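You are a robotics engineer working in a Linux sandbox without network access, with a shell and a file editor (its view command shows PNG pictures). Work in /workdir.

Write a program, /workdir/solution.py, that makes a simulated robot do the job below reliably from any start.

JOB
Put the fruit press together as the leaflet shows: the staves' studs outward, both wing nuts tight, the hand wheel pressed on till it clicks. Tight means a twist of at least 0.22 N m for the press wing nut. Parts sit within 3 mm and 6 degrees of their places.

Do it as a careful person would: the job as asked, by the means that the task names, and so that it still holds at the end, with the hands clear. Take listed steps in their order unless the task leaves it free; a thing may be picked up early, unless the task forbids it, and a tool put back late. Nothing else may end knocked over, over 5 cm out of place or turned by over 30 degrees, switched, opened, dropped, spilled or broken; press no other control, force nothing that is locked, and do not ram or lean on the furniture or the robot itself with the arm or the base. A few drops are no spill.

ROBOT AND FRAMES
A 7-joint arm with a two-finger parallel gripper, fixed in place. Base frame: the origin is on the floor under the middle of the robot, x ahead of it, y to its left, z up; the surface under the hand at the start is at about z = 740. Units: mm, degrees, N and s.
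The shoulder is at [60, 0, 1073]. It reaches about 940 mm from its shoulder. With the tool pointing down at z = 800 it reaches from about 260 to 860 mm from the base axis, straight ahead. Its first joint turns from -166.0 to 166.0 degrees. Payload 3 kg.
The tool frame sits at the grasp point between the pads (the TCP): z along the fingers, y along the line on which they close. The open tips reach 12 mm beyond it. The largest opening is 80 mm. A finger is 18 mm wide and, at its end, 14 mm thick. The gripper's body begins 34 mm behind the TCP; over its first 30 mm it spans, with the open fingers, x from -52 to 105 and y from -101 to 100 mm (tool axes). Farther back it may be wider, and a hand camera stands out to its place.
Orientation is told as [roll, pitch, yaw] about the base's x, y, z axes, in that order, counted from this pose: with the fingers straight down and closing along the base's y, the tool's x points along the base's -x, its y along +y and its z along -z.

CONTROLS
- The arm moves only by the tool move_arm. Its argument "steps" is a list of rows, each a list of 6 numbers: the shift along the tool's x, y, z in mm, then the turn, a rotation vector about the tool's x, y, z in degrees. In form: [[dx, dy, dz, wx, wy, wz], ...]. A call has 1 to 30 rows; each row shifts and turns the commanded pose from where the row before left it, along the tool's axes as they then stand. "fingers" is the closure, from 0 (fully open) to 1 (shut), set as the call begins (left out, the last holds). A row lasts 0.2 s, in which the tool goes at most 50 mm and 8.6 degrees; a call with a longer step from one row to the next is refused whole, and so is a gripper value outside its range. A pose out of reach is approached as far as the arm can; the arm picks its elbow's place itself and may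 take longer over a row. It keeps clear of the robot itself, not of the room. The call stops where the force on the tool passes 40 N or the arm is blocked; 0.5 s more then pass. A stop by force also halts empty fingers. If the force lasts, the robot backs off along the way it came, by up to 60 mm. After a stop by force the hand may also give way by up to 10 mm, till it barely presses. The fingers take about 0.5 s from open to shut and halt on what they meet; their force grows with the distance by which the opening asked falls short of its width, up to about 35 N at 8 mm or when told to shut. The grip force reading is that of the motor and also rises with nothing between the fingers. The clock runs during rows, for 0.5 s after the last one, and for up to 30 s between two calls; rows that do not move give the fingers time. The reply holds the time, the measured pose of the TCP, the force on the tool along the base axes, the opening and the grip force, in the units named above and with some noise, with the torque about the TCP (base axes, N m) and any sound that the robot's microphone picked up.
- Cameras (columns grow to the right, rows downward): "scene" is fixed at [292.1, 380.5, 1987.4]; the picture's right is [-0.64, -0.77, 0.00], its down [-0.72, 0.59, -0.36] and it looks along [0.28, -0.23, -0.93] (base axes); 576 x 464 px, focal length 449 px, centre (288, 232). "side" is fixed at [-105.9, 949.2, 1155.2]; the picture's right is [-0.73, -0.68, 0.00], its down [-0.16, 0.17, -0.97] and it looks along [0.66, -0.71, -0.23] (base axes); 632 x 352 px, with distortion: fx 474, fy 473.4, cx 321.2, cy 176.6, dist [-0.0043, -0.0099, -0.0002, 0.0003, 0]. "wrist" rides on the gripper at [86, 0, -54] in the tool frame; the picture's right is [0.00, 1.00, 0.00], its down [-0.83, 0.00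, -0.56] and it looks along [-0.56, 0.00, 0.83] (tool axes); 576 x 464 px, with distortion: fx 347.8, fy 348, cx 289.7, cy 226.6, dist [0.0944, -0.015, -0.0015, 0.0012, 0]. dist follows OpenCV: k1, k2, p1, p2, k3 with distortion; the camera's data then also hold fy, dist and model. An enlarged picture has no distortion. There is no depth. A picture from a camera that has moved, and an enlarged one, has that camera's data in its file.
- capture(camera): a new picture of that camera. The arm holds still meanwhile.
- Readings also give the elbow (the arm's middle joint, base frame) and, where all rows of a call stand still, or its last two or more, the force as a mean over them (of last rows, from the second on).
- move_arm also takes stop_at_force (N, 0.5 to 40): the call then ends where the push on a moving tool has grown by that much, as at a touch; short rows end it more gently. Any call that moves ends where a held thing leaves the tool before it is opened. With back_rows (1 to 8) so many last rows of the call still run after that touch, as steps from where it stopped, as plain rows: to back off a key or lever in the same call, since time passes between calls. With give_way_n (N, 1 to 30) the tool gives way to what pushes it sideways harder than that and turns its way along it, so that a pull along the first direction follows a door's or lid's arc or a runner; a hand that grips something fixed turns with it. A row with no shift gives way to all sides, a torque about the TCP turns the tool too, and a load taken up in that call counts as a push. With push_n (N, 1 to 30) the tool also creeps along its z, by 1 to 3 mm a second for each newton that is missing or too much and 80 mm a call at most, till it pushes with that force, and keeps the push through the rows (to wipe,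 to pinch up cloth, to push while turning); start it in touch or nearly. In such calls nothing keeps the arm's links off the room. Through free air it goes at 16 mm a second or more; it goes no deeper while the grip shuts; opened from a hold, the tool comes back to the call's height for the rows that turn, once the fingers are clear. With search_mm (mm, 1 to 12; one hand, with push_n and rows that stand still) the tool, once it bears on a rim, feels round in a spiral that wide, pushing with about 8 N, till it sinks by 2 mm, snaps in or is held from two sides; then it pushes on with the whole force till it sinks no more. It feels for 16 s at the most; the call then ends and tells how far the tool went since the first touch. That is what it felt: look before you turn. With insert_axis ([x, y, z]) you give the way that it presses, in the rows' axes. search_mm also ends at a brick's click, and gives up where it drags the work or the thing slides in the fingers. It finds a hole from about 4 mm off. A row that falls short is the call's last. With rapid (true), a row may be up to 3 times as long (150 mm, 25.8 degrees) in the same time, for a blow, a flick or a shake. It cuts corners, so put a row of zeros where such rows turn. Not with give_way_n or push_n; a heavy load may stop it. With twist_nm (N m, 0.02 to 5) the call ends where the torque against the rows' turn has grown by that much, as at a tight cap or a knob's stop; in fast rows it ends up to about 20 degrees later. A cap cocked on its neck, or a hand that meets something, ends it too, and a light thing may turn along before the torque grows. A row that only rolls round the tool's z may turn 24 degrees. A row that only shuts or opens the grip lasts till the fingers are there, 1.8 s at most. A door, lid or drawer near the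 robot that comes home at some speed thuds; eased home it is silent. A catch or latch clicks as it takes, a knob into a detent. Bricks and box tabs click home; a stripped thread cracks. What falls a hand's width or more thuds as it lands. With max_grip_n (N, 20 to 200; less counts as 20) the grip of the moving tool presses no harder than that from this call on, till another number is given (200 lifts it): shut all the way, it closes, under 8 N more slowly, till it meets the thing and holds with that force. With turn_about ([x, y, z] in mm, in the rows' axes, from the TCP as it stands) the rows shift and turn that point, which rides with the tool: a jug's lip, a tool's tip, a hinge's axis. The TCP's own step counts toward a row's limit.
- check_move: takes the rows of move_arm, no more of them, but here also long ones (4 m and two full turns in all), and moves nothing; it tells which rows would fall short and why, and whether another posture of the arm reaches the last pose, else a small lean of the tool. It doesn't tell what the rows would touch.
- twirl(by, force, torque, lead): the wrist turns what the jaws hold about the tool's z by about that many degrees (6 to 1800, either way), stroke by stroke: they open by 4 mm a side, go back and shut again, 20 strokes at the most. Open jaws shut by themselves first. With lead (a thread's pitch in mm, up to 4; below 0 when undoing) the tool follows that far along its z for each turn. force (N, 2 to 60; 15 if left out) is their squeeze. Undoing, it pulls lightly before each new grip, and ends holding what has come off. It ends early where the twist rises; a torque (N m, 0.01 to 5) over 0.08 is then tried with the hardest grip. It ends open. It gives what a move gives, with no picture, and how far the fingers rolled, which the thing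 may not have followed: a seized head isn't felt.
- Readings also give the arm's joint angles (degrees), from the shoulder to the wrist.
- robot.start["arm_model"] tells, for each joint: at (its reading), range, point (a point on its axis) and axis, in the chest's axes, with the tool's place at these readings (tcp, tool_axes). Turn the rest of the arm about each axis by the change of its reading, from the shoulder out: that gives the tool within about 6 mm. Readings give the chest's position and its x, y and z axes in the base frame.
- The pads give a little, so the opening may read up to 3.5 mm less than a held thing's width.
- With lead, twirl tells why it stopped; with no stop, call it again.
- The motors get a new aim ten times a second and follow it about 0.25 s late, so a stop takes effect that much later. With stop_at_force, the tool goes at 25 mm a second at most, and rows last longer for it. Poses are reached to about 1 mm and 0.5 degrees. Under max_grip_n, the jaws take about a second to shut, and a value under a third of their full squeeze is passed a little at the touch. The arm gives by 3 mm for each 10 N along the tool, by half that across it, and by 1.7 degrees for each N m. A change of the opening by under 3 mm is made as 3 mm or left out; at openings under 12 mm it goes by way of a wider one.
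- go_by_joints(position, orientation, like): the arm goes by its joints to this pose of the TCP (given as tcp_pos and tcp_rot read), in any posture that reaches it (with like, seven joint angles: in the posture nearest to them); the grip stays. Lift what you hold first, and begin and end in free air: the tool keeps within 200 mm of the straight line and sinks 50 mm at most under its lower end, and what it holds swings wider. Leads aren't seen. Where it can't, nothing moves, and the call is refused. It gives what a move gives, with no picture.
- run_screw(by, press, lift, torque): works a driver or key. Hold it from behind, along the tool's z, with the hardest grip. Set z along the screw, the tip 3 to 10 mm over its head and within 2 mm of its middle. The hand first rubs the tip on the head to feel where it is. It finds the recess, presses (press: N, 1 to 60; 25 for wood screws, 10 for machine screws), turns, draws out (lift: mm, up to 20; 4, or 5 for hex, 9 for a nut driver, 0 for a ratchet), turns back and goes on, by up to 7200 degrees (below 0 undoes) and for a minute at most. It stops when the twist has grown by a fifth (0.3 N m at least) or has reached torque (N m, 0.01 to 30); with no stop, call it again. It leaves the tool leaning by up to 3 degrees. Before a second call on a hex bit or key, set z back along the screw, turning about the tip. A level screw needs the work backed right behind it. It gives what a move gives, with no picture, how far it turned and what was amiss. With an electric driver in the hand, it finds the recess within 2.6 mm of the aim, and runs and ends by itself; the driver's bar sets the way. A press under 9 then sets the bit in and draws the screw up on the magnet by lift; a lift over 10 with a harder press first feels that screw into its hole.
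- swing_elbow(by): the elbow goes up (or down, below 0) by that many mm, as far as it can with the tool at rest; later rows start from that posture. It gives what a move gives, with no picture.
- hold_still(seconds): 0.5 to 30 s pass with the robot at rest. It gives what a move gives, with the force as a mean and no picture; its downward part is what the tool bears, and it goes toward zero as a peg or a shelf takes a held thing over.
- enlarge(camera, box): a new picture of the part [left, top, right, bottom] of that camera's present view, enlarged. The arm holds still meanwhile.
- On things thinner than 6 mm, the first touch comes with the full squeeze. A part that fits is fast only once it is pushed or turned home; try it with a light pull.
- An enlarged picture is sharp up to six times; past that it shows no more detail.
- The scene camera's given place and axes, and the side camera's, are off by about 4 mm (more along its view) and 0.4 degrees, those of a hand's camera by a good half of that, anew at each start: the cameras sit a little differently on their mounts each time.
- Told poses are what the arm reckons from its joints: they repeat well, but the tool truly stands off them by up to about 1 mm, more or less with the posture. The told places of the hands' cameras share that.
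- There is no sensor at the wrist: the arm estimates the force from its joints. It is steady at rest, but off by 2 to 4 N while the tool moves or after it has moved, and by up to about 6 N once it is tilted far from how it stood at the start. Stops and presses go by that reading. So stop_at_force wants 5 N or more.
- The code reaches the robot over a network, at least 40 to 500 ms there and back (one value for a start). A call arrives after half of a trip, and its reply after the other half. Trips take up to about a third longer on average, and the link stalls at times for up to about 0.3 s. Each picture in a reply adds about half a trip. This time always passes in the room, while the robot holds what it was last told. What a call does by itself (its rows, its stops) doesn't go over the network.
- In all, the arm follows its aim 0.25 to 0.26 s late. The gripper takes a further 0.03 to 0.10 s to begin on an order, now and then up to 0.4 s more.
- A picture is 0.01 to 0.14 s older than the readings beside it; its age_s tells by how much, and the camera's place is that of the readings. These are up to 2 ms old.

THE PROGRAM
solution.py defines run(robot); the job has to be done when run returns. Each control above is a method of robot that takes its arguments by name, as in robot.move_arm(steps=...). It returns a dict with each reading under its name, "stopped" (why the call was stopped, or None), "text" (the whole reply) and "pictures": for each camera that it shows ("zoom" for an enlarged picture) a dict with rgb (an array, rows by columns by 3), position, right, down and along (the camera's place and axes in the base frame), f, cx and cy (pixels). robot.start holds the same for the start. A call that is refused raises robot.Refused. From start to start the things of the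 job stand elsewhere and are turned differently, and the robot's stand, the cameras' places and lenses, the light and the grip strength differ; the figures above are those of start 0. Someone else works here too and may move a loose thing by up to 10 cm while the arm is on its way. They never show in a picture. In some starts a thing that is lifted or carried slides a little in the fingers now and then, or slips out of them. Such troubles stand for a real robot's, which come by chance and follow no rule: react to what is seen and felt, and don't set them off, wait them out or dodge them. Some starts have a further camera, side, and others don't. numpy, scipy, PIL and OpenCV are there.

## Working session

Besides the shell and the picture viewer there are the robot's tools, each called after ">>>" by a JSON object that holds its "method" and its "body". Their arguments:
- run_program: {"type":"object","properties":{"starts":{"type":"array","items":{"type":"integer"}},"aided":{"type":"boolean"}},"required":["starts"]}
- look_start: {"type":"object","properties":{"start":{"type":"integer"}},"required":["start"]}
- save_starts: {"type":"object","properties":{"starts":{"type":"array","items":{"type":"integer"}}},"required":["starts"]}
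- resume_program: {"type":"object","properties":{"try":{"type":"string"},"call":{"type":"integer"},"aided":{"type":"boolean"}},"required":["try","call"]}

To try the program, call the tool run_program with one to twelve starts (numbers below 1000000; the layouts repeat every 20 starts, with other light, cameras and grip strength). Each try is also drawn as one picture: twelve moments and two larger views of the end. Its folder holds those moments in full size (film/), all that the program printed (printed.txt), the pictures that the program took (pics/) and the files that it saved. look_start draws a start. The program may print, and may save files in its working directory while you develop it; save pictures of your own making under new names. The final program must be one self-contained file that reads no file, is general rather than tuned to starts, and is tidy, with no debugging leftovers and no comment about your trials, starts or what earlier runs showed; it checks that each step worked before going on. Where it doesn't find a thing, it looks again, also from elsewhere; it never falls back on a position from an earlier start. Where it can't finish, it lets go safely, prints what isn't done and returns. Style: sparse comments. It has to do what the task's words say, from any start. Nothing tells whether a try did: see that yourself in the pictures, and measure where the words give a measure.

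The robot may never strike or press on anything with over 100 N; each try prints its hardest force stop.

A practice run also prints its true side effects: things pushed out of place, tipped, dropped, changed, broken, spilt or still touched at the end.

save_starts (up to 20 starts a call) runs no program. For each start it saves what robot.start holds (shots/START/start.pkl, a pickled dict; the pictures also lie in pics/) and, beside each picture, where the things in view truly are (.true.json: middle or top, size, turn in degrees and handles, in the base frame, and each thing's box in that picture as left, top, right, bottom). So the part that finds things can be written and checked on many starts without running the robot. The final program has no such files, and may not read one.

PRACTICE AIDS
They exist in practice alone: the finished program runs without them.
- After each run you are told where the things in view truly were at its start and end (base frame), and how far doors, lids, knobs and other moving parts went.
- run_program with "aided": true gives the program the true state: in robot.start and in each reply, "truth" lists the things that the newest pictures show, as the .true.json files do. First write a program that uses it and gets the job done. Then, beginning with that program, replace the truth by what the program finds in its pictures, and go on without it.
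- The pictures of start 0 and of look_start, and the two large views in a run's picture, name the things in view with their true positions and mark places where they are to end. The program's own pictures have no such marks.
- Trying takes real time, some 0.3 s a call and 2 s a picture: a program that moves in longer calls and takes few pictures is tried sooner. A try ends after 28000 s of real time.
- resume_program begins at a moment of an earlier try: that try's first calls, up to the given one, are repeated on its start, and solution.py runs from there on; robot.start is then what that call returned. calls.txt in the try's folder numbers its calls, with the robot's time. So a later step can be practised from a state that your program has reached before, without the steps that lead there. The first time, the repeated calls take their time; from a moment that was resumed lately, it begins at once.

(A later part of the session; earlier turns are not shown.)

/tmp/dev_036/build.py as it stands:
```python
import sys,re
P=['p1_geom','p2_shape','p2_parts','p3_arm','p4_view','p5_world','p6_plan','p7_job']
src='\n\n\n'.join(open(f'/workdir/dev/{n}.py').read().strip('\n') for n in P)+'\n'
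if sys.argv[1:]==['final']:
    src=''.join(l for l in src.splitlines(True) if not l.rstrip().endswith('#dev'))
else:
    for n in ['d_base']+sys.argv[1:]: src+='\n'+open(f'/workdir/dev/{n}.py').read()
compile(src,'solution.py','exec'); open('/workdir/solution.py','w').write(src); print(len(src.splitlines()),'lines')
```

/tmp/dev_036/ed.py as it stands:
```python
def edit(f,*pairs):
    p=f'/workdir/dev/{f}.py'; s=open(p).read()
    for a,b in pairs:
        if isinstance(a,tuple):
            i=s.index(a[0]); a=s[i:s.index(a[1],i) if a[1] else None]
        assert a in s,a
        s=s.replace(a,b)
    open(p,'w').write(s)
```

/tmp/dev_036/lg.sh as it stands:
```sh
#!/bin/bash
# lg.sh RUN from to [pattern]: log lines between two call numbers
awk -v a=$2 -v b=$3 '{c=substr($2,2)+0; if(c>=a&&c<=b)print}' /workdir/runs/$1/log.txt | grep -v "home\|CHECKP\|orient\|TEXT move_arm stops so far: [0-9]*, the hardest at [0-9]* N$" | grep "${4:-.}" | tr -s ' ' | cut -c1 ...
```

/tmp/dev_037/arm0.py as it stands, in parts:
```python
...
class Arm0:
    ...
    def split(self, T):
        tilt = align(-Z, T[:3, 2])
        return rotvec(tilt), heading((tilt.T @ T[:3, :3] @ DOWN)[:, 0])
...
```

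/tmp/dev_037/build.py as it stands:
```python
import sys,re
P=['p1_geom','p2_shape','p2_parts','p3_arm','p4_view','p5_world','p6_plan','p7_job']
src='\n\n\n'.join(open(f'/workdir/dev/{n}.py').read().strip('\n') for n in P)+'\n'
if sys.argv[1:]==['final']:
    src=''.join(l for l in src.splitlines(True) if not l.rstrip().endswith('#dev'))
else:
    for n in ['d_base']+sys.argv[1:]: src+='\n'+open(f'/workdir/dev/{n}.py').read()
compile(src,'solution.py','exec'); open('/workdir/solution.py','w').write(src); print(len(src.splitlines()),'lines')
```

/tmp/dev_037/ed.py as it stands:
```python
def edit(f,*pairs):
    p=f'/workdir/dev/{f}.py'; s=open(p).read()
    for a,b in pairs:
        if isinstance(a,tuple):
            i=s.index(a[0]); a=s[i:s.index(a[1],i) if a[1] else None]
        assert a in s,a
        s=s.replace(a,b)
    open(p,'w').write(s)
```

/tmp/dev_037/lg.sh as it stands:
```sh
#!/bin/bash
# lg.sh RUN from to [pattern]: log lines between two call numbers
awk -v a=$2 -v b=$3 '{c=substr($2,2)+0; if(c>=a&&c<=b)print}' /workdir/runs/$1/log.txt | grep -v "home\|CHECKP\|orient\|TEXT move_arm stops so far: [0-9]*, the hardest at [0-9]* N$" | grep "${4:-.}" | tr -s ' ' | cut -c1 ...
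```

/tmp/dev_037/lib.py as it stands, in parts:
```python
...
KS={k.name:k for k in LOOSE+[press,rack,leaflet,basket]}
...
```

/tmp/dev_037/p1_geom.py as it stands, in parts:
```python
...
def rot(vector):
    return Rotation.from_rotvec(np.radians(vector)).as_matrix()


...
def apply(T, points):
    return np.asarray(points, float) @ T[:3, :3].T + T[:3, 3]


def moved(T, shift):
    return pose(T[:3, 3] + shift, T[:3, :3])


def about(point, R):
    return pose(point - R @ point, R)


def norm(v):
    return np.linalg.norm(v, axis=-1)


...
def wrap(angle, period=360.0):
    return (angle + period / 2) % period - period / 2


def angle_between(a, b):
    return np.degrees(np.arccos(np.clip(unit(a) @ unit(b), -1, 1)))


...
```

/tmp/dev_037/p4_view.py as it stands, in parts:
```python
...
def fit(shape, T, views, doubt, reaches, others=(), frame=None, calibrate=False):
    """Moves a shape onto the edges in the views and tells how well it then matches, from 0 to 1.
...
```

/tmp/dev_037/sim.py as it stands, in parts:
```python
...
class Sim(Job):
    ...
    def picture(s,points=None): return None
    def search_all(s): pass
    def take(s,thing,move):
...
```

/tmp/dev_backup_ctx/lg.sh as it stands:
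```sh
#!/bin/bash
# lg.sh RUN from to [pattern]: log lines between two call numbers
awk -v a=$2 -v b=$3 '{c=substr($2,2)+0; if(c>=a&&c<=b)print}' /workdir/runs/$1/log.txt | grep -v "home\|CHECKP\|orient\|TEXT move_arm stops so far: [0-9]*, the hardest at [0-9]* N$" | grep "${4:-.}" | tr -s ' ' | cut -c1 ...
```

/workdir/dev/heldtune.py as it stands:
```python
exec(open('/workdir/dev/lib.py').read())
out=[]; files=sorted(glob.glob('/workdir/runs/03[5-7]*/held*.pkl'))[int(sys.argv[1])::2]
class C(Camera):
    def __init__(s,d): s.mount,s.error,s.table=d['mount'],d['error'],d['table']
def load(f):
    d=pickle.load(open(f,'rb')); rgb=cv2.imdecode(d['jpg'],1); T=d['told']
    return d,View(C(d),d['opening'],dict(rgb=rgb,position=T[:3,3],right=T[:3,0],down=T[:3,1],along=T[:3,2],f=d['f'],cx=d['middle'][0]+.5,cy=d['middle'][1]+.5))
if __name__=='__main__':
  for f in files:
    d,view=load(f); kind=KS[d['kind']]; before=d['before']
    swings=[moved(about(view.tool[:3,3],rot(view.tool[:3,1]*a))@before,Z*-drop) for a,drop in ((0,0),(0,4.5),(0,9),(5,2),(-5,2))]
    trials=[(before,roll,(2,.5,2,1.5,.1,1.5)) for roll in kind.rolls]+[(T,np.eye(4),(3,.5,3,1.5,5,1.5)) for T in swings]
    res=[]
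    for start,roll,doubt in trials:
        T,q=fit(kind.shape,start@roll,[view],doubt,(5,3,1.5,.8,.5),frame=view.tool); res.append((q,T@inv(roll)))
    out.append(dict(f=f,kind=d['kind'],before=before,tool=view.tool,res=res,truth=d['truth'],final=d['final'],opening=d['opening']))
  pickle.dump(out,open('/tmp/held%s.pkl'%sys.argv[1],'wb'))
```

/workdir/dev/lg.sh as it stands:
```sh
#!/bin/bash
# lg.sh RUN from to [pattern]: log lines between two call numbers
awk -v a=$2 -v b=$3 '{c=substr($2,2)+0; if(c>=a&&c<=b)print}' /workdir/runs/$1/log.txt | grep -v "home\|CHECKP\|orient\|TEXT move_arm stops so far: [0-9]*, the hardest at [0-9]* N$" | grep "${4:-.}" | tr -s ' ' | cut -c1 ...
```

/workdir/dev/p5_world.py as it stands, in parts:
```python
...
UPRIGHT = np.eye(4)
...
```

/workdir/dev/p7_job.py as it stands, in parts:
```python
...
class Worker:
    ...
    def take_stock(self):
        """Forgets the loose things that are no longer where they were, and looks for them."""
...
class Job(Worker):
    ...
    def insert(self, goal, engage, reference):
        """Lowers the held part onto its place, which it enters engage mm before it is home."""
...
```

```bash
cd /workdir && cat > /tmp/t.py <<'E'
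sys_argv=1
import sys; sys.argv=['x','0']; __name__='m'
exec(open('/workdir/dev/heldtune.py').read())
D=pickle.load(open('/tmp/held0.pkl','rb'))+pickle.load(open('/tmp/held1.pkl','rb'))
def err(d,T):
    sh=KS[d['kind']].shape; e=apply(T,sh.centre)-d['truth']['centre']; return norm(e),abs(wrap(angle_between(T[:3,2],Z)-d['truth']['tilt'],180))
V=[d for d in D if err(d,d['res'][0][1])[0]<15]; print(len(V),collections.Counter(d['kind'] for d in V))
for d in V:
    _,view=load(d['f']); k=KS[d['kind']]; d['slides']=[]
    for drop in (0,4.5,9):
        T,q=fit(k.shape,moved(d['before'],Z*-drop),[view],(3,.5,3,1.5,.5,1.5),(5,3,1.5,.8,.5),frame=view.tool); d['slides'].append((q,T))
def rule(d,a,b,use):
    n=len(KS[d['kind']].rolls); c=[(q+a,T) for q,T in d['res'][:n]]+[(q,T) for q,T in d['slides']]*use+[(q-b,T) for q,T in d['res'][n:]]
    return max(c,key=lambda f:f[0])[1]
for a,b,use in ((9,0,0),(.04,0,0),(.04,.04,1),(.04,.07,1),(.04,.1,1),(.04,.15,1),(.02,.1,1),(.07,.1,1),(.04,9,1)):
    E=np.array([err(d,rule(d,a,b,use)) for d in V]); print(a,b,use,'mean',E.mean(0),'n>2.5mm',(E[:,0]>2.5).sum(),'n>2deg',(E[:,1]>2).sum(),'n>3',(E[:,1]>3).sum())
for d in V:
    e=err(d,rule(d,.04,.1,1))
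    if e[0]>2.5 or e[1]>2: print(d['f'].split('runs/')[1],d['kind'],np.array(e),' '.join('%.0f'%(100*q) for q,T in d['res']+d['slides']))
E
OMP_NUM_THREADS=1 python3 /tmp/t.py | head -40
```

```text
263 Counter({'stave': 101, 'wing nut': 59, 'yoke': 35, 'ring': 20, 'sleeve': 18, 'hand wheel': 16, 'hoop': 14})
9 0 0 mean [1.67 0.5 ] n>2.5mm 41 n>2deg 4 n>3 3
0.04 0 0 mean [1.69 0.55] n>2.5mm 42 n>2deg 9 n>3 6
0.04 0.04 1 mean [1.63 0.49] n>2.5mm 39 n>2deg 3 n>3 2
0.04 0.07 1 mean [1.63 0.49] n>2.5mm 39 n>2deg 3 n>3 2
0.04 0.1 1 mean [1.64 0.5 ] n>2.5mm 39 n>2deg 4 n>3 3
0.04 0.15 1 mean [1.64 0.49] n>2.5mm 39 n>2deg 4 n>3 3
0.02 0.1 1 mean [1.65 0.5 ] n>2.5mm 40 n>2deg 4 n>3 3
0.07 0.1 1 mean [1.62 0.49] n>2.5mm 37 n>2deg 4 n>3 3
0.04 9 1 mean [1.64 0.49] n>2.5mm 39 n>2deg 4 n>3 3
035_start2/held140.pkl sleeve [3.03 0.83] 71 73 72 64 73 72 73 62 64
036_start11/held267.pkl stave [2.51 0.51] 72 71 68 53 72 67 72 71 53
036_start14/held280.pkl stave [3.04 0.57] 61 62 48 43 61 64 61 47 43
036_start15/held202.pkl stave [3.41 0.51] 59 59 58 41 60 56 60 60 40
036_start15/held237.pkl stave [3.43 0.38] 25 28 24 22 25 27 28 23 22
036_start16/held106.pkl stave [2.75 0.41] 77 69 55 50 78 64 77 56 49
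036_start16/held358.pkl stave [2.96 0.46] 67 72 74 37 60 75 71 75 48
036_start18/held428.pkl hoop [2.53 0.43] 39 54 50 33 53 50 53 43 30
037_start10/held311.pkl stave [4.02 5.51] 53 55 55 52 54 59 53 50 44
037_start11/held187.pkl stave [2.57 0.62] 70 69 71 48 69 71 69 50 48
037_start11/held259.pkl stave [2.98 0.48] 56 57 58 31 57 58 57 57 32
037_start11/held670.pkl sleeve [2.93 0.49] 51 56 39 25 14 49 50 39 17
037_start16/held170.pkl stave [3.03 0.52] 67 68 69 48 67 68 70 67 47
037_start16/held907.pkl wing nut [2.75 0.79] 64 33 32 65 64 48 65 64 64 63 45
037_start3/held447.pkl stave [5.69 0.71] 55 56 60 59 60 55 56 57 55
037_start5/held180.pkl stave [2.97 0.62] 55 62 31 30 33 62 63 62 30
037_start5/held504.pkl stave [3.41 0.09] 62 62 63 43 63 62 63 62 43
035_start3/held144.pkl stave [1.81 3.16] 73 87 72 65 86 72 79 67 64
036_start11/held213.pkl stave [2.85 0.6 ] 78 77 51 51 76 75 78 51 50
036_start11/held438.pkl hoop [2.51 1.42] 39 54 43 40 50 40 36 43 41
036_start15/held393.pkl stave [3.02 0.26] 69 69 46 49 70 65 69 56 48
036_start15/held469.pkl stave [2.74 0.4 ] 70 70 68 46 71 67 70 57 46
036_start16/held232.pkl stave [2.84 0.31] 67 79 79 43 25 79 79 79 42
036_start17/held107.pkl sleeve [3.42 1.97] 52 53 56 41 47 55 53 52 38
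036_start18/held242.pkl stave [2.83 0.63] 62 67 63 41 69 65 69 67 38
036_start19/held466.pkl sleeve [2.66 0.49] 82 82 70 63 83 82 82 70 63
037_start10/held305.pkl stave [4.47 5.29] 50 55 53 51 52 54 52 47 43
037_start11/held411.pkl stave [3.58 1.66] 53 67 62 53 58 40 53 47 34
037_start11/held525.pkl stave [2.85 0.4 ] 64 64 64 46 65 63 64 64 46
037_start16/held1055.pkl wing nut [2.27 2.2 ] 58 49 41 65 64 51 63 65 60 60 48
```

```bash
cd /workdir && cat > /tmp/e.py <<'E'
import sys; sys.path.insert(0,'/workdir/dev')
from ed import edit
edit('p7_job',
(("        swings = [moved(about(view.tool[:3, 3]","        found = []\n        for start, roll, doubt, trust in trials:"),
'''        trials = [(before, roll, (2, 0.5, 2, 1.5, 0.1, 1.5), 0.04) for roll in thing.kind.rolls]
        trials += [(moved(before, Z * -drop), UPRIGHT, (3, 0.5, 3, 1.5, 0.5, 1.5), 0) for drop in (0, 4.5, 9)]
        trials += [(about(view.tool[:3, 3], rot(view.tool[:3, 1] * angle)) @ before, UPRIGHT, (3, 0.5, 3, 1.5, 5, 1.5), -0.07) for angle in (0, 5, -5)]
'''),
("""                if in_doubt:
                    in_doubt = self.take_stock()
""","""                if in_doubt:
                    in_doubt = False
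                    self.take_stock()
"""))
E
python3 /tmp/e.py; python3 dev/build.py; OMP_NUM_THREADS=1 timeout 500 python3 dev/sim.py 14 3 2>&1 | cut -c1-400 | tail -5
```

```text
1942 lines
                                   ~~~^^^^^^^^^^^^^^^^^^^^^^^^^^^^^^^^^^^^^^^^^^^^^^^^^^^^^^^^^^^^^^^^^^^^^^^^^^^^^^^^^^^^^^^^^^^^^^^^^^^^
  File "/workdir/dev/p4_view.py", line 179, in fit
    found = view.evidence(shape, place, others, reach)
            ^^^^^^^^^^^^^
AttributeError: 'NoneType' object has no attribute 'evidence'
```

```bash
cd /workdir && sed -i 's/    def search_all(s): pass/    def search_all(s): pass\n    def take_stock(s): pass\n    def review(s): pass/' dev/sim.py; export OMP_NUM_THREADS=1; (timeout 500 python3 dev/sim.py 14 2>&1 | cut -c1-600 | tail -3) & (timeout 500 python3 dev/sim.py 3 2>&1 | cut -c1-200 | tail -3); wait
```

```text
3 OK 48s moves 30 drags 0 L 3 : sta(826,151)8>(391,-404)L sle(716,334)8>(342,620) rin(517,-154)2* sta(733,269)6>(501,-118)L sta(466,-154)8>(466,-156) sta(466,-154)3* sta(505,235)8>(466,-156) sta(466,-
14 FAIL stave 8: no stave could be taken 133s moves 23 drags 3 L 3 : sle(717,435)6>(389,-455) DRAGt stave(817,435)+(-10,-17,0) DRAGt stave(678,276)+(20,0,0) sle(717,335)7>(365,619) sta(698,276)15>(504,-465)L DRAGt stave(807,418)+(0,-50,25) sta(807,368)15>(600,-220)L rin(375,-141)4* sta(471,450)9>(388,469) sta(390,469)2* sta(565,-255)11>(392,467) sta(390,469)3* sta(431,307)6>(417,342) sta(415,344)2* sta(532,-22)7>(413,346) sta(415,344)2* sta(539,-430)9>(413,346) sta(415,344)3* sta(441,71)8>(417,342) sta(415,344)4* sta(529,109)4>(415,294)L sta(415,344)6>(417,342) sta(415,344)3*
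```

>>> {"method": "run_program", "body": {"starts": [20,21,22,23,24,25,26,27,28,29]}}

```text
start 20: the program ran to its end; ended at 1486 s after 844 calls; force stops 0; side effects: none; picture: runs/041_start20/film.png
truly, at the start (base frame, mm): stave ring middle [495.0, -81.0, 751.0], turned 162.0 degrees; basket stave middle [549.0, 504.0, 750.0], turned 173.0 degrees; basket stave middle [685.0, 609.0, 746.0], turned -154.0 degrees; basket stave middle [585.0, 426.0, 770.0], turned 102.0 degrees; basket stave middle [527.0, 342.0, 749.0], turned -59.0 degrees; basket stave middle [679.0, 274.0, 798.0], turned 30.0 degrees; basket stave middle [824.0, 186.0, 750.0], turned -58.0 degrees; basket stave middle [504.0, 122.0, 746.0], turned 173.0 degrees; basket stave middle [428.0, 316.0, 746.0], turned -25.0 degrees; basket hoop middle [774.0, -138.0, 749.0], turned 165.0 degrees; press yoke middle [812.0, 383.0, 789.0], turned -91.0 degrees; post sleeve middle [715.0, 435.0, 810.0], turned -90.0 degrees; post sleeve middle [715.0, 335.0, 810.0], turned -90.0 degrees; press wing nut middle [572.0, -377.0, 749.0], turned 149.0 degrees; press wing nut middle [537.0, -300.0, 749.0], turned 32.0 degrees; hand wheel middle [805.0, -338.0, 755.0], turned 32.0 degrees
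truly, at the end (base frame, mm): stave ring middle [690.0, 100.0, 791.0], turned -135.0 degrees; basket stave middle [635.0, 76.0, 834.0], turned -67.0 degrees; basket stave middle [714.0, 155.0, 834.0], turned 157.0 degrees; basket stave middle [635.0, 122.0, 834.0], turned -113.0 degrees; basket stave middle [714.0, 44.0, 834.0], turned 22.0 degrees; basket stave middle [746.0, 76.0, 834.0], turned 67.0 degrees; basket stave middle [746.0, 122.0, 834.0], turned 112.0 degrees; basket stave middle [667.0, 44.0, 834.0], turned -23.0 degrees; basket stave middle [668.0, 155.0, 834.0], turned -158.0 degrees; basket hoop middle [690.0, 100.0, 871.0], turned -91.0 degrees; press yoke middle [691.0, 100.0, 939.0], turned -90.0 degrees; post sleeve middle [690.0, 212.0, 855.0], turned -143.0 degrees; post sleeve middle [690.0, -12.0, 855.0], turned -145.0 degrees; press wing nut middle [690.0, 212.0, 945.0], turned 177.0 degrees; press wing nut middle [690.0, -12.0, 945.0], turned 157.0 degrees; hand wheel middle [691.0, 100.0, 986.0], turned 90.0 degrees
The press is put together.

start 21: the program ran to its end; ended at 1419 s after 657 calls; force stops 1, the hardest at 40 N; side effects: none; picture: runs/041_start21/film.png
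truly, at the start (base frame, mm): stave ring middle [625.0, -227.0, 751.0], turned -90.0 degrees; basket stave middle [606.0, 326.0, 798.0], turned -83.0 degrees; basket stave middle [688.0, 166.0, 755.0], turned 138.0 degrees; basket stave middle [744.0, 396.0, 750.0], turned 73.0 degrees; basket stave middle [407.0, 138.0, 746.0], turned 7.0 degrees; basket stave middle [414.0, 319.0, 746.0], turned -135.0 degrees; basket stave middle [566.0, 472.0, 746.0], turned 49.0 degrees; basket stave middle [585.0, 438.0, 759.0], turned 113.0 degrees; basket stave middle [807.0, 71.0, 746.0], turned -2.0 degrees; basket hoop middle [800.0, -248.0, 749.0], turned 2.0 degrees; press yoke middle [825.0, 270.0, 789.0], turned -90.0 degrees; post sleeve middle [715.0, 335.0, 810.0], turned -90.0 degrees; post sleeve middle [715.0, 235.0, 810.0], turned -90.0 degrees; press wing nut middle [393.0, -150.0, 749.0], turned -168.0 degrees; press wing nut middle [483.0, -408.0, 749.0], turned -115.0 degrees; hand wheel middle [685.0, -434.0, 755.0], turned 9.0 degrees
truly, at the end (base frame, mm): stave ring middle [690.0, 0.0, 791.0], turned -90.0 degrees; basket stave middle [746.0, -23.0, 834.0], turned 67.0 degrees; basket stave middle [714.0, -56.0, 834.0], turned 23.0 degrees; basket stave middle [635.0, 22.0, 834.0], turned -113.0 degrees; basket stave middle [668.0, -56.0, 834.0], turned -22.0 degrees; basket stave middle [635.0, -23.0, 834.0], turned -68.0 degrees; basket stave middle [667.0, 55.0, 834.0], turned -158.0 degrees; basket stave middle [713.0, 55.0, 834.0], turned 157.0 degrees; basket stave middle [746.0, 23.0, 834.0], turned 112.0 degrees; basket hoop middle [691.0, 0.0, 871.0], turned 90.0 degrees; press yoke middle [390.0, -583.0, 789.0], turned 135.0 degrees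; post sleeve middle [690.0, -111.0, 855.0], turned -128.0 degrees; post sleeve middle [720.0, 245.0, 810.0], turned -79.0 degrees; press wing nut middle [393.0, -150.0, 749.0], turned -168.0 degrees; press wing nut middle [483.0, -408.0, 749.0], turned -115.0 degrees; hand wheel middle [685.0, -434.0, 755.0], turned 9.0 degrees
Stopped because no sleeve could be taken. Not done: sleeve 2, yoke, wing nut 1, wing nut 2, hand wheel.

start 22: the program ran to its end; ended at 1395 s after 913 calls; force stops 0; side effects: none; picture: runs/041_start22/film.png
truly, at the start (base frame, mm): stave ring middle [453.0, -140.0, 751.0], turned -15.0 degrees; basket stave middle [564.0, 488.0, 746.0], turned 52.0 degrees; basket stave middle [500.0, 342.0, 746.0], turned 85.0 degrees; basket stave middle [465.0, 223.0, 746.0], turned -92.0 degrees; basket stave middle [546.0, -6.0, 790.0], turned 170.0 degrees; basket stave middle [550.0, 199.0, 754.0], turned -6.0 degrees; basket stave middle [914.0, 124.0, 746.0], turned -154.0 degrees; basket stave middle [699.0, 188.0, 754.0], turned 26.0 degrees; basket stave middle [500.0, 93.0, 746.0], turned -68.0 degrees; basket hoop middle [750.0, -275.0, 749.0], turned -177.0 degrees; press yoke middle [812.0, 270.0, 789.0], turned -87.0 degrees; post sleeve middle [715.0, 335.0, 810.0], turned -90.0 degrees; post sleeve middle [715.0, 235.0, 810.0], turned -90.0 degrees; press wing nut middle [572.0, -360.0, 749.0], turned -138.0 degrees; press wing nut middle [475.0, -326.0, 749.0], turned 115.0 degrees; hand wheel middle [748.0, -465.0, 755.0], turned -1.0 degrees
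truly, at the end (base frame, mm): stave ring middle [690.0, 0.0, 791.0], turned 45.0 degrees; basket stave middle [714.0, 55.0, 834.0], turned 157.0 degrees; basket stave middle [746.0, -23.0, 834.0], turned 67.0 degrees; basket stave middle [713.0, -55.0, 834.0], turned 22.0 degrees; basket stave middle [746.0, 23.0, 834.0], turned 112.0 degrees; basket stave middle [635.0, -22.0, 834.0], turned -68.0 degrees; basket stave middle [635.0, 24.0, 834.0], turned -113.0 degrees; basket stave middle [668.0, -55.0, 834.0], turned -23.0 degrees; basket stave middle [668.0, 56.0, 834.0], turned -157.0 degrees; basket hoop middle [691.0, -1.0, 871.0], turned -90.0 degrees; press yoke middle [691.0, 0.0, 939.0], turned -90.0 degrees; post sleeve middle [690.0, 112.0, 855.0], turned -81.0 degrees; post sleeve middle [690.0, -112.0, 855.0], turned -99.0 degrees; press wing nut middle [690.0, -112.0, 945.0], turned -21.0 degrees; press wing nut middle [690.0, 112.0, 945.0], turned 169.0 degrees; hand wheel middle [691.0, 0.0, 986.0], turned 0.0 degrees
Trying again: a part slipped.
Trying again: a part slipped.
Trying again: a part slipped.
Trying again: a part slipped.
The press is put together.

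start 23: the program ran to its end; ended at 1182 s after 841 calls; force stops 0; side effects: none; picture: runs/041_start23/film.png
truly, at the start (base frame, mm): stave ring middle [518.0, -153.0, 751.0], turned -159.0 degrees; basket stave middle [633.0, 531.0, 748.0], turned 106.0 degrees; basket stave middle [506.0, 236.0, 746.0], turned 51.0 degrees; basket stave middle [497.0, 113.0, 746.0], turned 0.0 degrees; basket stave middle [388.0, 236.0, 746.0], turned 65.0 degrees; basket stave middle [365.0, 434.0, 746.0], turned 19.0 degrees; basket stave middle [732.0, 268.0, 754.0], turned 32.0 degrees; basket stave middle [824.0, 155.0, 746.0], turned 26.0 degrees; basket stave middle [523.0, 479.0, 747.0], turned 5.0 degrees; basket hoop middle [779.0, -180.0, 749.0], turned -24.0 degrees; press yoke middle [825.0, 370.0, 789.0], turned -90.0 degrees; post sleeve middle [715.0, 435.0, 810.0], turned -90.0 degrees; post sleeve middle [715.0, 335.0, 810.0], turned -90.0 degrees; press wing nut middle [643.0, -354.0, 749.0], turned -83.0 degrees; press wing nut middle [510.0, -310.0, 749.0], turned 61.0 degrees; hand wheel middle [796.0, -406.0, 755.0], turned 60.0 degrees
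truly, at the end (base frame, mm): stave ring middle [690.0, 100.0, 791.0], turned -90.0 degrees; basket stave middle [635.0, 77.0, 834.0], turned -67.0 degrees; basket stave middle [746.0, 78.0, 834.0], turned 68.0 degrees; basket stave middle [668.0, 45.0, 834.0], turned -22.0 degrees; basket stave middle [667.0, 156.0, 834.0], turned -157.0 degrees; basket stave middle [746.0, 124.0, 834.0], turned 113.0 degrees; basket stave middle [713.0, 156.0, 834.0], turned 158.0 degrees; basket stave middle [714.0, 45.0, 834.0], turned 22.0 degrees; basket stave middle [635.0, 123.0, 834.0], turned -112.0 degrees; basket hoop middle [690.0, 101.0, 871.0], turned -90.0 degrees; press yoke middle [690.0, 101.0, 939.0], turned -90.0 degrees; post sleeve middle [690.0, 212.0, 855.0], turned -63.0 degrees; post sleeve middle [691.0, -12.0, 855.0], turned -84.0 degrees; press wing nut middle [690.0, 212.0, 945.0], turned 14.0 degrees; press wing nut middle [690.0, -12.0, 945.0], turned 165.0 degrees; hand wheel middle [690.0, 101.0, 986.0], turned 90.0 degrees
The press is put together.

start 24: the program ran to its end; ended at 1668 s after 1066 calls; force stops 0; side effects: none; picture: runs/041_start24/film.png
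truly, at the start (base frame, mm): stave ring middle [507.0, -191.0, 751.0], turned -62.0 degrees; basket stave middle [723.0, 502.0, 752.0], turned -62.0 degrees; basket stave middle [561.0, 226.0, 750.0], turned 104.0 degrees; basket stave middle [645.0, 537.0, 747.0], turned -45.0 degrees; basket stave middle [806.0, 152.0, 751.0], turned 38.0 degrees; basket stave middle [621.0, 362.0, 798.0], turned 73.0 degrees; basket stave middle [541.0, 153.0, 746.0], turned 139.0 degrees; basket stave middle [487.0, 389.0, 746.0], turned -16.0 degrees; basket stave middle [857.0, 215.0, 746.0], turned 179.0 degrees; basket hoop middle [789.0, -162.0, 749.0], turned 0.0 degrees; press yoke middle [818.0, 424.0, 789.0], turned 89.0 degrees; post sleeve middle [715.0, 435.0, 810.0], turned -90.0 degrees; post sleeve middle [715.0, 335.0, 810.0], turned -90.0 degrees; press wing nut middle [661.0, -239.0, 749.0], turned 53.0 degrees; press wing nut middle [545.0, -43.0, 749.0], turned 51.0 degrees; hand wheel middle [732.0, -395.0, 755.0], turned 75.0 degrees
truly, at the end (base frame, mm): stave ring middle [690.0, 101.0, 791.0], turned 0.0 degrees; basket stave middle [746.0, 124.0, 834.0], turned 113.0 degrees; basket stave middle [667.0, 45.0, 834.0], turned -22.0 degrees; basket stave middle [667.0, 156.0, 834.0], turned -157.0 degrees; basket stave middle [713.0, 45.0, 834.0], turned 23.0 degrees; basket stave middle [745.0, 77.0, 834.0], turned 68.0 degrees; basket stave middle [635.0, 124.0, 834.0], turned -112.0 degrees; basket stave middle [713.0, 156.0, 834.0], turned 157.0 degrees; basket stave middle [635.0, 78.0, 834.0], turned -67.0 degrees; basket hoop middle [690.0, 100.0, 871.0], turned 90.0 degrees; press yoke middle [690.0, 99.0, 939.0], turned 90.0 degrees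; post sleeve middle [689.0, -12.0, 855.0], turned -98.0 degrees; post sleeve middle [690.0, 212.0, 855.0], turned -106.0 degrees; press wing nut middle [690.0, -12.0, 945.0], turned 158.0 degrees; press wing nut middle [690.0, 212.0, 945.0], turned -174.0 degrees; hand wheel middle [690.0, 99.0, 986.0], turned -90.0 degrees
Trying again: a part slipped.
Trying again: a part slipped.
Trying again: a part slipped.
Trying again: a part slipped.
Trying again: a part slipped.
Trying again: a part slipped.
The press is put together.

start 25: the program ran to its end; ended at 1389 s after 910 calls; force stops 0; side effects: none; picture: runs/041_start25/film.png
truly, at the start (base frame, mm): stave ring middle [396.0, -82.0, 751.0], turned 81.0 degrees; basket stave middle [733.0, 363.0, 748.0], turned 10.0 degrees; basket stave middle [425.0, 120.0, 746.0], turned 59.0 degrees; basket stave middle [854.0, 91.0, 746.0], turned 14.0 degrees; basket stave middle [555.0, 194.0, 747.0], turned -7.0 degrees; basket stave middle [507.0, 472.0, 756.0], turned 118.0 degrees; basket stave middle [628.0, 211.0, 761.0], turned 175.0 degrees; basket stave middle [706.0, 523.0, 750.0], turned 163.0 degrees; basket stave middle [542.0, 544.0, 749.0], turned 158.0 degrees; basket hoop middle [778.0, -134.0, 749.0], turned -90.0 degrees; press yoke middle [825.0, 370.0, 789.0], turned -90.0 degrees; post sleeve middle [690.0, 461.0, 810.0], turned -92.0 degrees; post sleeve middle [687.0, 361.0, 810.0], turned -92.0 degrees; press wing nut middle [535.0, -301.0, 749.0], turned -73.0 degrees; press wing nut middle [535.0, 20.0, 749.0], turned 54.0 degrees; hand wheel middle [754.0, -412.0, 755.0], turned 168.0 degrees
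truly, at the end (base frame, mm): stave ring middle [690.0, 100.0, 791.0], turned 90.0 degrees; basket stave middle [745.0, 77.0, 834.0], turned 67.0 degrees; basket stave middle [714.0, 155.0, 834.0], turned 157.0 degrees; basket stave middle [745.0, 123.0, 834.0], turned 112.0 degrees; basket stave middle [634.0, 78.0, 834.0], turned -68.0 degrees; basket stave middle [667.0, 156.0, 834.0], turned -158.0 degrees; basket stave middle [635.0, 124.0, 834.0], turned -113.0 degrees; basket stave middle [712.0, 45.0, 834.0], turned 22.0 degrees; basket stave middle [666.0, 45.0, 834.0], turned -23.0 degrees; basket hoop middle [689.0, 100.0, 871.0], turned -90.0 degrees; press yoke middle [691.0, 101.0, 939.0], turned -90.0 degrees; post sleeve middle [690.0, -13.0, 855.0], turned -53.0 degrees; post sleeve middle [689.0, 212.0, 855.0], turned -99.0 degrees; press wing nut middle [690.0, -12.0, 945.0], turned -23.0 degrees; press wing nut middle [690.0, 212.0, 945.0], turned -3.0 degrees; hand wheel middle [691.0, 101.0, 986.0], turned 180.0 degrees
The press is put together.

start 26: the program ran to its end; ended at 1494 s after 929 calls; force stops 0; side effects: none; picture: runs/041_start26/film.png
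truly, at the start (base frame, mm): stave ring middle [439.0, 84.0, 751.0], turned -142.0 degrees; basket stave middle [545.0, 485.0, 752.0], turned -21.0 degrees; basket stave middle [611.0, 302.0, 798.0], turned -65.0 degrees; basket stave middle [821.0, 176.0, 746.0], turned -168.0 degrees; basket stave middle [487.0, 275.0, 746.0], turned -109.0 degrees; basket stave middle [712.0, 479.0, 754.0], turned 135.0 degrees; basket stave middle [887.0, 113.0, 746.0], turned -14.0 degrees; basket stave middle [810.0, 101.0, 751.0], turned -138.0 degrees; basket stave middle [731.0, 283.0, 750.0], turned 129.0 degrees; basket hoop middle [726.0, -136.0, 749.0], turned -83.0 degrees; press yoke middle [825.0, 370.0, 789.0], turned -90.0 degrees; post sleeve middle [715.0, 435.0, 810.0], turned -90.0 degrees; post sleeve middle [715.0, 335.0, 810.0], turned -90.0 degrees; press wing nut middle [441.0, -178.0, 749.0], turned 2.0 degrees; press wing nut middle [573.0, -142.0, 749.0], turned -88.0 degrees; hand wheel middle [722.0, -317.0, 755.0], turned 124.0 degrees
truly, at the end (base frame, mm): stave ring middle [690.0, 100.0, 791.0], turned -135.0 degrees; basket stave middle [713.0, 45.0, 834.0], turned 23.0 degrees; basket stave middle [746.0, 77.0, 834.0], turned 68.0 degrees; basket stave middle [668.0, 44.0, 834.0], turned -22.0 degrees; basket stave middle [713.0, 155.0, 834.0], turned 157.0 degrees; basket stave middle [635.0, 122.0, 834.0], turned -112.0 degrees; basket stave middle [746.0, 123.0, 834.0], turned 113.0 degrees; basket stave middle [635.0, 76.0, 834.0], turned -67.0 degrees; basket stave middle [667.0, 155.0, 834.0], turned -157.0 degrees; basket hoop middle [690.0, 101.0, 871.0], turned -90.0 degrees; press yoke middle [690.0, 100.0, 939.0], turned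 -90.0 degrees; post sleeve middle [691.0, 212.0, 855.0], turned 146.0 degrees; post sleeve middle [691.0, -12.0, 855.0], turned -50.0 degrees; press wing nut middle [690.0, 212.0, 945.0], turned 177.0 degrees; press wing nut middle [690.0, -12.0, 945.0], turned -22.0 degrees; hand wheel middle [690.0, 100.0, 986.0], turned 180.0 degrees
Trying again: a part slipped.
The press is put together.

start 27: the program ran to its end; ended at 1536 s after 884 calls; force stops 0; side effects: none; picture: runs/041_start27/film.png
truly, at the start (base frame, mm): stave ring middle [429.0, 23.0, 751.0], turned 143.0 degrees; basket stave middle [585.0, 545.0, 746.0], turned -94.0 degrees; basket stave middle [472.0, 289.0, 746.0], turned 5.0 degrees; basket stave middle [662.0, 315.0, 776.0], turned -84.0 degrees; basket stave middle [644.0, 250.0, 754.0], turned 99.0 degrees; basket stave middle [509.0, 422.0, 747.0], turned 76.0 degrees; basket stave middle [559.0, 310.0, 798.0], turned -150.0 degrees; basket stave middle [570.0, 236.0, 753.0], turned 26.0 degrees; basket stave middle [869.0, 57.0, 746.0], turned 40.0 degrees; basket hoop middle [742.0, -200.0, 749.0], turned -174.0 degrees; press yoke middle [812.0, 363.0, 789.0], turned -88.0 degrees; post sleeve middle [715.0, 435.0, 810.0], turned -90.0 degrees; post sleeve middle [716.0, 335.0, 810.0], turned -90.0 degrees; press wing nut middle [535.0, -155.0, 749.0], turned 39.0 degrees; press wing nut middle [424.0, -273.0, 749.0], turned -109.0 degrees; hand wheel middle [799.0, -415.0, 755.0], turned 17.0 degrees
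truly, at the end (base frame, mm): stave ring middle [690.0, 100.0, 791.0], turned 180.0 degrees; basket stave middle [713.0, 154.0, 834.0], turned 157.0 degrees; basket stave middle [745.0, 76.0, 834.0], turned 67.0 degrees; basket stave middle [667.0, 45.0, 834.0], turned -23.0 degrees; basket stave middle [635.0, 77.0, 834.0], turned -68.0 degrees; basket stave middle [713.0, 44.0, 834.0], turned 22.0 degrees; basket stave middle [746.0, 122.0, 834.0], turned 111.0 degrees; basket stave middle [635.0, 123.0, 834.0], turned -113.0 degrees; basket stave middle [668.0, 155.0, 834.0], turned -158.0 degrees; basket hoop middle [690.0, 99.0, 871.0], turned -90.0 degrees; press yoke middle [691.0, 101.0, 939.0], turned -90.0 degrees; post sleeve middle [689.0, 212.0, 855.0], turned -112.0 degrees; post sleeve middle [690.0, -11.0, 855.0], turned -95.0 degrees; press wing nut middle [690.0, -12.0, 945.0], turned -23.0 degrees; press wing nut middle [690.0, 212.0, 945.0], turned -2.0 degrees; hand wheel middle [691.0, 101.0, 986.0], turned 0.0 degrees
Trying again: a part slipped.
Trying again: a part slipped.
Trying again: a part slipped.
Trying again: a part slipped.
The press is put together.

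start 28: the program ran to its end; ended at 1433 s after 903 calls; force stops 0; side effects: none; picture: runs/041_start28/film.png
truly, at the start (base frame, mm): stave ring middle [557.0, -235.0, 751.0], turned 60.0 degrees; basket stave middle [462.0, 253.0, 749.0], turned -63.0 degrees; basket stave middle [771.0, 209.0, 746.0], turned -175.0 degrees; basket stave middle [528.0, 107.0, 746.0], turned -29.0 degrees; basket stave middle [602.0, 278.0, 775.0], turned -104.0 degrees; basket stave middle [742.0, 373.0, 759.0], turned -25.0 degrees; basket stave middle [726.0, 388.0, 747.0], turned -97.0 degrees; basket stave middle [839.0, 225.0, 746.0], turned 91.0 degrees; basket stave middle [586.0, 356.0, 798.0], turned 78.0 degrees; basket hoop middle [782.0, -244.0, 749.0], turned 97.0 degrees; press yoke middle [956.0, 121.0, 789.0], turned -173.0 degrees; post sleeve middle [667.0, 360.0, 810.0], turned -94.0 degrees; post sleeve middle [660.0, 260.0, 810.0], turned -94.0 degrees; press wing nut middle [825.0, -399.0, 749.0], turned -69.0 degrees; press wing nut middle [752.0, -373.0, 749.0], turned 67.0 degrees; hand wheel middle [571.0, -412.0, 755.0], turned -120.0 degrees
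truly, at the end (base frame, mm): stave ring middle [690.0, 0.0, 791.0], turned 90.0 degrees; basket stave middle [746.0, -23.0, 834.0], turned 67.0 degrees; basket stave middle [668.0, -55.0, 834.0], turned -23.0 degrees; basket stave middle [714.0, 55.0, 834.0], turned 157.0 degrees; basket stave middle [713.0, -55.0, 834.0], turned 22.0 degrees; basket stave middle [635.0, -23.0, 834.0], turned -68.0 degrees; basket stave middle [635.0, 24.0, 834.0], turned -113.0 degrees; basket stave middle [667.0, 55.0, 834.0], turned -158.0 degrees; basket stave middle [746.0, 23.0, 834.0], turned 112.0 degrees; basket hoop middle [691.0, 1.0, 871.0], turned 91.0 degrees; press yoke middle [691.0, -1.0, 939.0], turned -90.0 degrees; post sleeve middle [690.0, -111.0, 855.0], turned -97.0 degrees; post sleeve middle [690.0, 112.0, 855.0], turned -104.0 degrees; press wing nut middle [690.0, 112.0, 945.0], turned 177.0 degrees; press wing nut middle [690.0, -112.0, 945.0], turned -23.0 degrees; hand wheel middle [691.0, -1.0, 986.0], turned -90.0 degrees
Trying again: a part slipped.
Trying again: a part slipped.
The press is put together.

start 29: the program ran to its end; ended at 2101 s after 1083 calls; force stops 0; side effects: none; picture: runs/041_start29/film.png
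truly, at the start (base frame, mm): stave ring middle [506.0, 92.0, 751.0], turned 95.0 degrees; basket stave middle [552.0, 469.0, 755.0], turned -4.0 degrees; basket stave middle [727.0, 309.0, 748.0], turned 96.0 degrees; basket stave middle [449.0, 234.0, 746.0], turned 180.0 degrees; basket stave middle [552.0, 412.0, 765.0], turned -19.0 degrees; basket stave middle [385.0, 466.0, 746.0], turned -28.0 degrees; basket stave middle [534.0, 305.0, 747.0], turned 50.0 degrees; basket stave middle [688.0, 609.0, 746.0], turned -73.0 degrees; basket stave middle [874.0, 222.0, 746.0], turned 102.0 degrees; basket hoop middle [780.0, -122.0, 749.0], turned -1.0 degrees; press yoke middle [825.0, 420.0, 789.0], turned -90.0 degrees; post sleeve middle [715.0, 485.0, 810.0], turned -90.0 degrees; post sleeve middle [715.0, 385.0, 810.0], turned -90.0 degrees; press wing nut middle [627.0, -223.0, 749.0], turned 179.0 degrees; press wing nut middle [644.0, -294.0, 749.0], turned -52.0 degrees; hand wheel middle [590.0, -77.0, 755.0], turned -134.0 degrees
truly, at the end (base frame, mm): stave ring middle [690.0, 150.0, 791.0], turned 44.0 degrees; basket stave middle [635.0, 174.0, 834.0], turned -113.0 degrees; basket stave middle [746.0, 173.0, 834.0], turned 112.0 degrees; basket stave middle [713.0, 206.0, 834.0], turned 157.0 degrees; basket stave middle [666.0, 96.0, 834.0], turned -23.0 degrees; basket stave middle [712.0, 95.0, 834.0], turned 22.0 degrees; basket stave middle [634.0, 128.0, 834.0], turned -68.0 degrees; basket stave middle [668.0, 206.0, 834.0], turned -158.0 degrees; basket stave middle [745.0, 127.0, 834.0], turned 67.0 degrees; basket hoop middle [690.0, 151.0, 871.0], turned 90.0 degrees; press yoke middle [691.0, 151.0, 939.0], turned 90.0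 degrees; post sleeve middle [689.0, 262.0, 855.0], turned -153.0 degrees; post sleeve middle [690.0, 39.0, 855.0], turned -82.0 degrees; press wing nut middle [690.0, 38.0, 945.0], turned 171.0 degrees; press wing nut middle [690.0, 262.0, 945.0], turned 18.0 degrees; hand wheel middle [691.0, 151.0, 986.0], turned -90.0 degrees
Trying again: a part slipped.
Trying again: a part slipped.
Trying again: a part slipped.
The press is put together.
```

```bash
cd /workdir; N=70 W=150 dev/lg.sh 041_start21 440 700 "MOVE\|STEP\|DRAG\|LOST\|FOUND\|TROU\|BLOCK\|MET\|stopped\|gripped\|down \|replan\|refit sleeve"; for s in 22 24 26 27 28 29; do echo == $s; grep -B6 "SLIP" runs/041_start$s/log.txt | grep "MOVE\|SLIP\|gripped" | tr -s ' ' | cut -c1-130; done
```

```text
1071 c449 p95 STEP stave 6
1077 c452 p96 MOVE stave [406.6 136. 746. ] cost 8.8 w 36 G [ 0. -9.1 89.9] [ 0. 0.6 -0.8] z [-0.1 0.7 -0.7] -> [389.9 492.5 740.2] [0. 0. 1.]
1087 c457 p97 down [0.6 0.5 0.1] [0.7 3.1 1.7] False
1088 c458 p97 gripped 35.30 36 36.20 [0.2 2.9 1.7]
1102 c466 p98 MOVE stave [389.9 494.1 790. ] cost 3.5 w 9 G [ 0. 0. 91.5] [ 0. 0. -1.] z [ 0. 0. -1.] -> [668.6 -52.8 784. ] [ 0. -0. 1.]
1110 c471 p99 down [ 0.1 -0.2 -0.1] [0.3 2.2 0.9] False
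1112 c472 p99 gripped 8.40 9 35.90 [1. 0.6 1.6]
1129 c484 p101 STEP stave 7
1136 c488 p102 MOVE stave [746.1 404.4 749.6] cost 5.4 w 36 G [ 0. -9.5 9.5] [0. 0.8 0.6] z [ 0.5 -0.2 -0.8] -> [339.9 494.7 749.2] [ 1. -0. 0.]
1143 c493 p103 down [ 0.6 -0.4 -0.8] [ 0.5 1.9 -0.4] False
1144 c494 p103 gripped 35.30 36 36.30 [1.7 1.7 0.5]
1157 c504 p105 MOVE stave [390.4 494.2 746.2] cost 7.2 w 36 G [ 0. -9.4 87. ] [ 0. 0.9 -0.5] z [-0.4 -0. -0.9] -> [388.3 496.3 740.2] [0. 0. 1.]
1166 c509 p106 down [-1. 0.9 0.7] [-0.4 -0.4 1.5] False
1167 c510 p106 gripped 35.00 36 35.40 [-0.5 -0.5 1.5]
1180 c519 p107 MOVE stave [390. 494.7 790. ] cost 2.3 w 9 G [ 2.4 0. 93.9] [ 0.3 0. -0.9] z [-0.2 -0.2 -0.9] -> [637.6 21.9 784. ] [ 0. -0. 1.]
1185 c522 p108 LOST stave [390. 494.7 790. ]
1189 c526 p110 FOUND stave 0.73 False [423.2 458.4 753.4] [ 0.7 -0.7 0.1]
1189 c526 p110 STEP stave 7
1199 c528 p111 MOVE stave [424.3 457.6 746. ] cost 6.8 w 36 G [ 0. -9.1 89.9] [ 0. 0.6 -0.8] z [-0.5 0.5 -0.7] -> [389.9 492.5 740.2] [0. 0. 1.]
1207 c533 p112 down [ 0. 0.1 -0.4] [-0.5 1.6 2.1] False
1209 c534 p112 gripped 35.30 36 35.80 [-0.6 1.7 2.3]
1221 c542 p113 MOVE stave [389.7 495.1 790. ] cost 3.8 w 9 G [-2.4 0. 93.9] [-0.3 0. -0.9] z [-0.3 -0. -0.9] -> [637.6 21.9 784. ] [ 0. -0. 1.]
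1231 c547 p114 down [0.1 0.2 0.5] [-2.4 -1. 3.4] False
1232 c548 p114 gripped 8.40 9 35.70 [-2.1 -1. 3.5]
1246 c558 p116 STEP stave 8
1251 c562 p117 MOVE stave [414.5 318.2 748.2] cost 6.6 w 36 G [ 0. -9.1 89.9] [ 0. 0.6 -0.8] z [ 0.5 -0.5 -0.7] -> [416.6 343.2 740.2] [0. 0. 1.]
1260 c567 p118 down [-0.1 0.6 -0.3] [-1.1 0.3 1. ] False
1262 c568 p118 gripped 35.30 36 36.20 [-1.1 0.4 0.9]
1273 c576 p119 MOVE stave [414.2 345.6 790. ] cost 3.5 w 9 G [-2.4 0. 93.9] [-0.3 0. -0.9] z [-0.2 -0.2 -0.9] -> [637.6 -21.9 784. ] [ 0. -0. 1.]
1282 c581 p120 down [-0.1 0.3 0.9] [-0.3 0.5 2.9] False
1284 c582 p120 gripped 8.40 9 35.60 [-0.2 0.4 2.9]
1299 c593 p122 STEP hoop
1304 c597 p123 MOVE hoop [ 801.1 -248.2 749.4] cost 5.7 w 7.60 G [85.4 0. 16.9] [ 0.3 0. -0.9] z [-0. 0.3 -0.9] -> [690.5 0. 861.5] [ 0. -0. 1.]
1315 c602 p124 down [ 0.1 -0.3 0.8] [-0.1 1.7 1.9] False
1316 c603 p124 gripped 7.60 7.60 36.10 [-0.1 1.7 1.9]
1336 c617 p127 STEP sleeve 1
1339 c619 p128 refit sleeve 0.07 [-2.4 2.5 0. ] 0.12
1339 c619 p128 LOST sleeve [716.3 335.8 810.4]
1343 c623 p130 FOUND sleeve 0.64 False [718.7 344.6 807.7] [-0. -0. 1.]
1343 c623 p130 STEP sleeve 1
1351 c625 p131 refit sleeve 0.24 [ 0.3 -0.9 0.3] 0.47
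1351 c625 p131 LOST sleeve [718.7 344.6 807.7]
1354 c629 p133 FOUND sleeve 0.74 False [723.2 344.1 805.3] [-0.1 -0. 1. ]
1354 c629 p133 STEP sleeve 1
1363 c631 p134 refit sleeve 0.19 [-0.2 4. 0.3] 0.97
1363 c631 p134 LOST sleeve [723.2 344.1 805.3]
1368 c635 p136 FOUND sleeve 0.50 False [718. 343.9 808. ] [ 0. -0. 1.]
1368 c635 p136 STEP sleeve 1
1379 c637 p137 refit sleeve 0.62 [1.6 1.7 0.4] 0.51
1379 c637 p137 MOVE sleeve [718.6 344.7 810.6] cost 4.1 w 22 G [ 0. 0. 128.] [ 0. 0. -1.] z [ 0. 0. -1.] -> [ 690.6 -112. 792.4] [ 0. -0. 1.]
1382 c640 p138 refit sleeve 0.56 [-0.2 0.1 -0.4] 0.39
1386 c642 p138 down [-0.5 -0. 0.5] [-0.7 1.2 2. ] False
1386 c643 p138 gripped 20.90 22 35.80 [-0.9 1.2 2.1]
1413 c656 p140 STEP sleeve 2
1413 c656 p140 TROUBLE no sleeve could be taken
== 22
547 c306 p62 gripped 35.30 36 41.00 [ 1.3 -1.4 -0.3]
551 c309 p62 SLIP stave [ 432.3 -463. 878.2]
594 c336 p68 gripped 8.40 9 40.80 [ 1.7 -1.1 0.5]
597 c338 p68 SLIP stave [526.2 252.6 996.5]
619 c353 p73 gripped 35.30 36 41.40 [-0.8 -1.4 -0.5]
622 c355 p73 SLIP stave [595.4 215.5 921.6]
719 c420 p85 gripped 8.00 9 40.90 [ 1.1 0.8 -0.2]
724 c423 p85 SLIP stave [602.7 103.7 999.4]
== 24
288 c117 p28 gripped 34.60 36 36.00 [-1.2 -1.6 -0.5]
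290 c118 p28 SLIP stave [796.7 252.7 790.9]
690 c357 p67 gripped 8.20 9 35.80 [-0.1 -0.9 -0.7]
695 c360 p67 SLIP stave [ 527.9 317.7 1071.8]
715 c372 p71 gripped 35.00 36 35.90 [-1.4 -1.9 0.6]
717 c374 p71 SLIP stave [402.3 245.4 876.6]
1031 c578 p108 MOVE hoop [ 790. -161.8 749.2] cost 7.5 w 3.80 G [26.9 58.6 17.4] [ 0.3 -0.1 -0.9] z [ 0.1 0.3 -0.9] -> [391.2 369.
1039 c584 p109 gripped 3.00 3.80 36.10 [-0.9 -1.9 -1.4]
1042 c586 p109 SLIP hoop [ 731.4 -133.9 952.3]
1387 c845 p137 MOVE wing nut [545. -43.4 749. ] cost 10.9 w 43 G [ 0. 8.9 15.6] [ 0. -0.9 -0.3] z [-0.3 0.2 -0.9] -> [ 516. -200.7
1397 c851 p138 gripped 42.80 43 36.10 [-0.1 -0.9 -1.4]
1401 c853 p138 SLIP wing nut [ 514.7 -138.6 909.9]
1599 c1016 p148 MOVE hand wheel [ 732.4 -396.1 755.1] cost 1.5 w 24.60 G [-2.4 0. 23.4] [-0.3 0. -0.9] z [-0.1 -0.3 -0.9] -> [691.
1606 c1022 p149 gripped 24.60 24.60 36.70 [ 0.9 -1.9 -0.3]
1610 c1024 p149 SLIP hand wheel [ 731.9 -398.1 1032.1]
== 26
670 c347 p69 gripped 35.00 36 40.80 [-0.4 -0.1 0.5]
673 c349 p69 SLIP stave [390. 619.2 924.8]
== 27
632 c331 p68 gripped 35.40 36 39.30 [-0.2 0.9 2.2]
637 c333 p68 SLIP stave [433.5 327.3 855.2]
804 c428 p86 MOVE hoop [ 743.8 -199. 749.5] cost 1.8 w 7.60 G [-83. 0. 14.5] [ 0. 0. -1.] z [ 0. -0. -1.] -> [691.1 100.5 861.5] [
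814 c434 p87 gripped 7.50 7.60 39.00 [-0.2 0.3 2.1]
815 c435 p87 SLIP hoop [ 752.5 -282.7 780.4]
857 c463 p95 MOVE sleeve [716.4 336.4 810.6] cost 4.4 w 22 G [ 0. 0. 128.] [ 0. 0. -1.] z [-0. -0. -1.] -> [691.3 -11.5 792.5] [-0
867 c469 p96 gripped 21.30 22 38.60 [-0.3 1.1 3.2]
869 c470 p96 SLIP sleeve [716.7 336.6 900.6]
966 c519 p108 MOVE yoke [812.1 365.9 789.4] cost 2.7 w 9 G [ 0. -2.4 96.9] [ 0. -0.3 -0.9] z [ 0.3 0. -0.9] -> [691.1 100.5 890.7]
977 c525 p109 gripped 8.80 9 38.80 [-0.3 2. -0.1]
981 c527 p109 SLIP yoke [ 814.1 285.3 1084.2]
== 28
215 c104 p27 gripped 8.40 9 39.20 [ 0.8 -2.6 1.4]
218 c106 p27 SLIP stave [ 461.7 -230.1 976.8]
297 c154 p37 gripped 35.00 36 39.70 [ 1.6 -0.3 1.8]
300 c156 p37 SLIP stave [509.5 75. 923.5]
== 29
93 c32 p13 gripped 34.60 36 37.70 [0.1 0.1 0.1]
96 c34 p13 SLIP stave [848.3 218.4 919.5]
1004 c460 p84 gripped 35.00 36 38.50 [ 0.7 -0.1 1.7]
1006 c461 p84 SLIP stave [559.6 279.8 788.1]
1304 c587 p113 gripped 8.50 9 38.60 [ 1.4 -0.2 0.3]
1309 c590 p113 SLIP stave [513.5 272.8 995.3]
```

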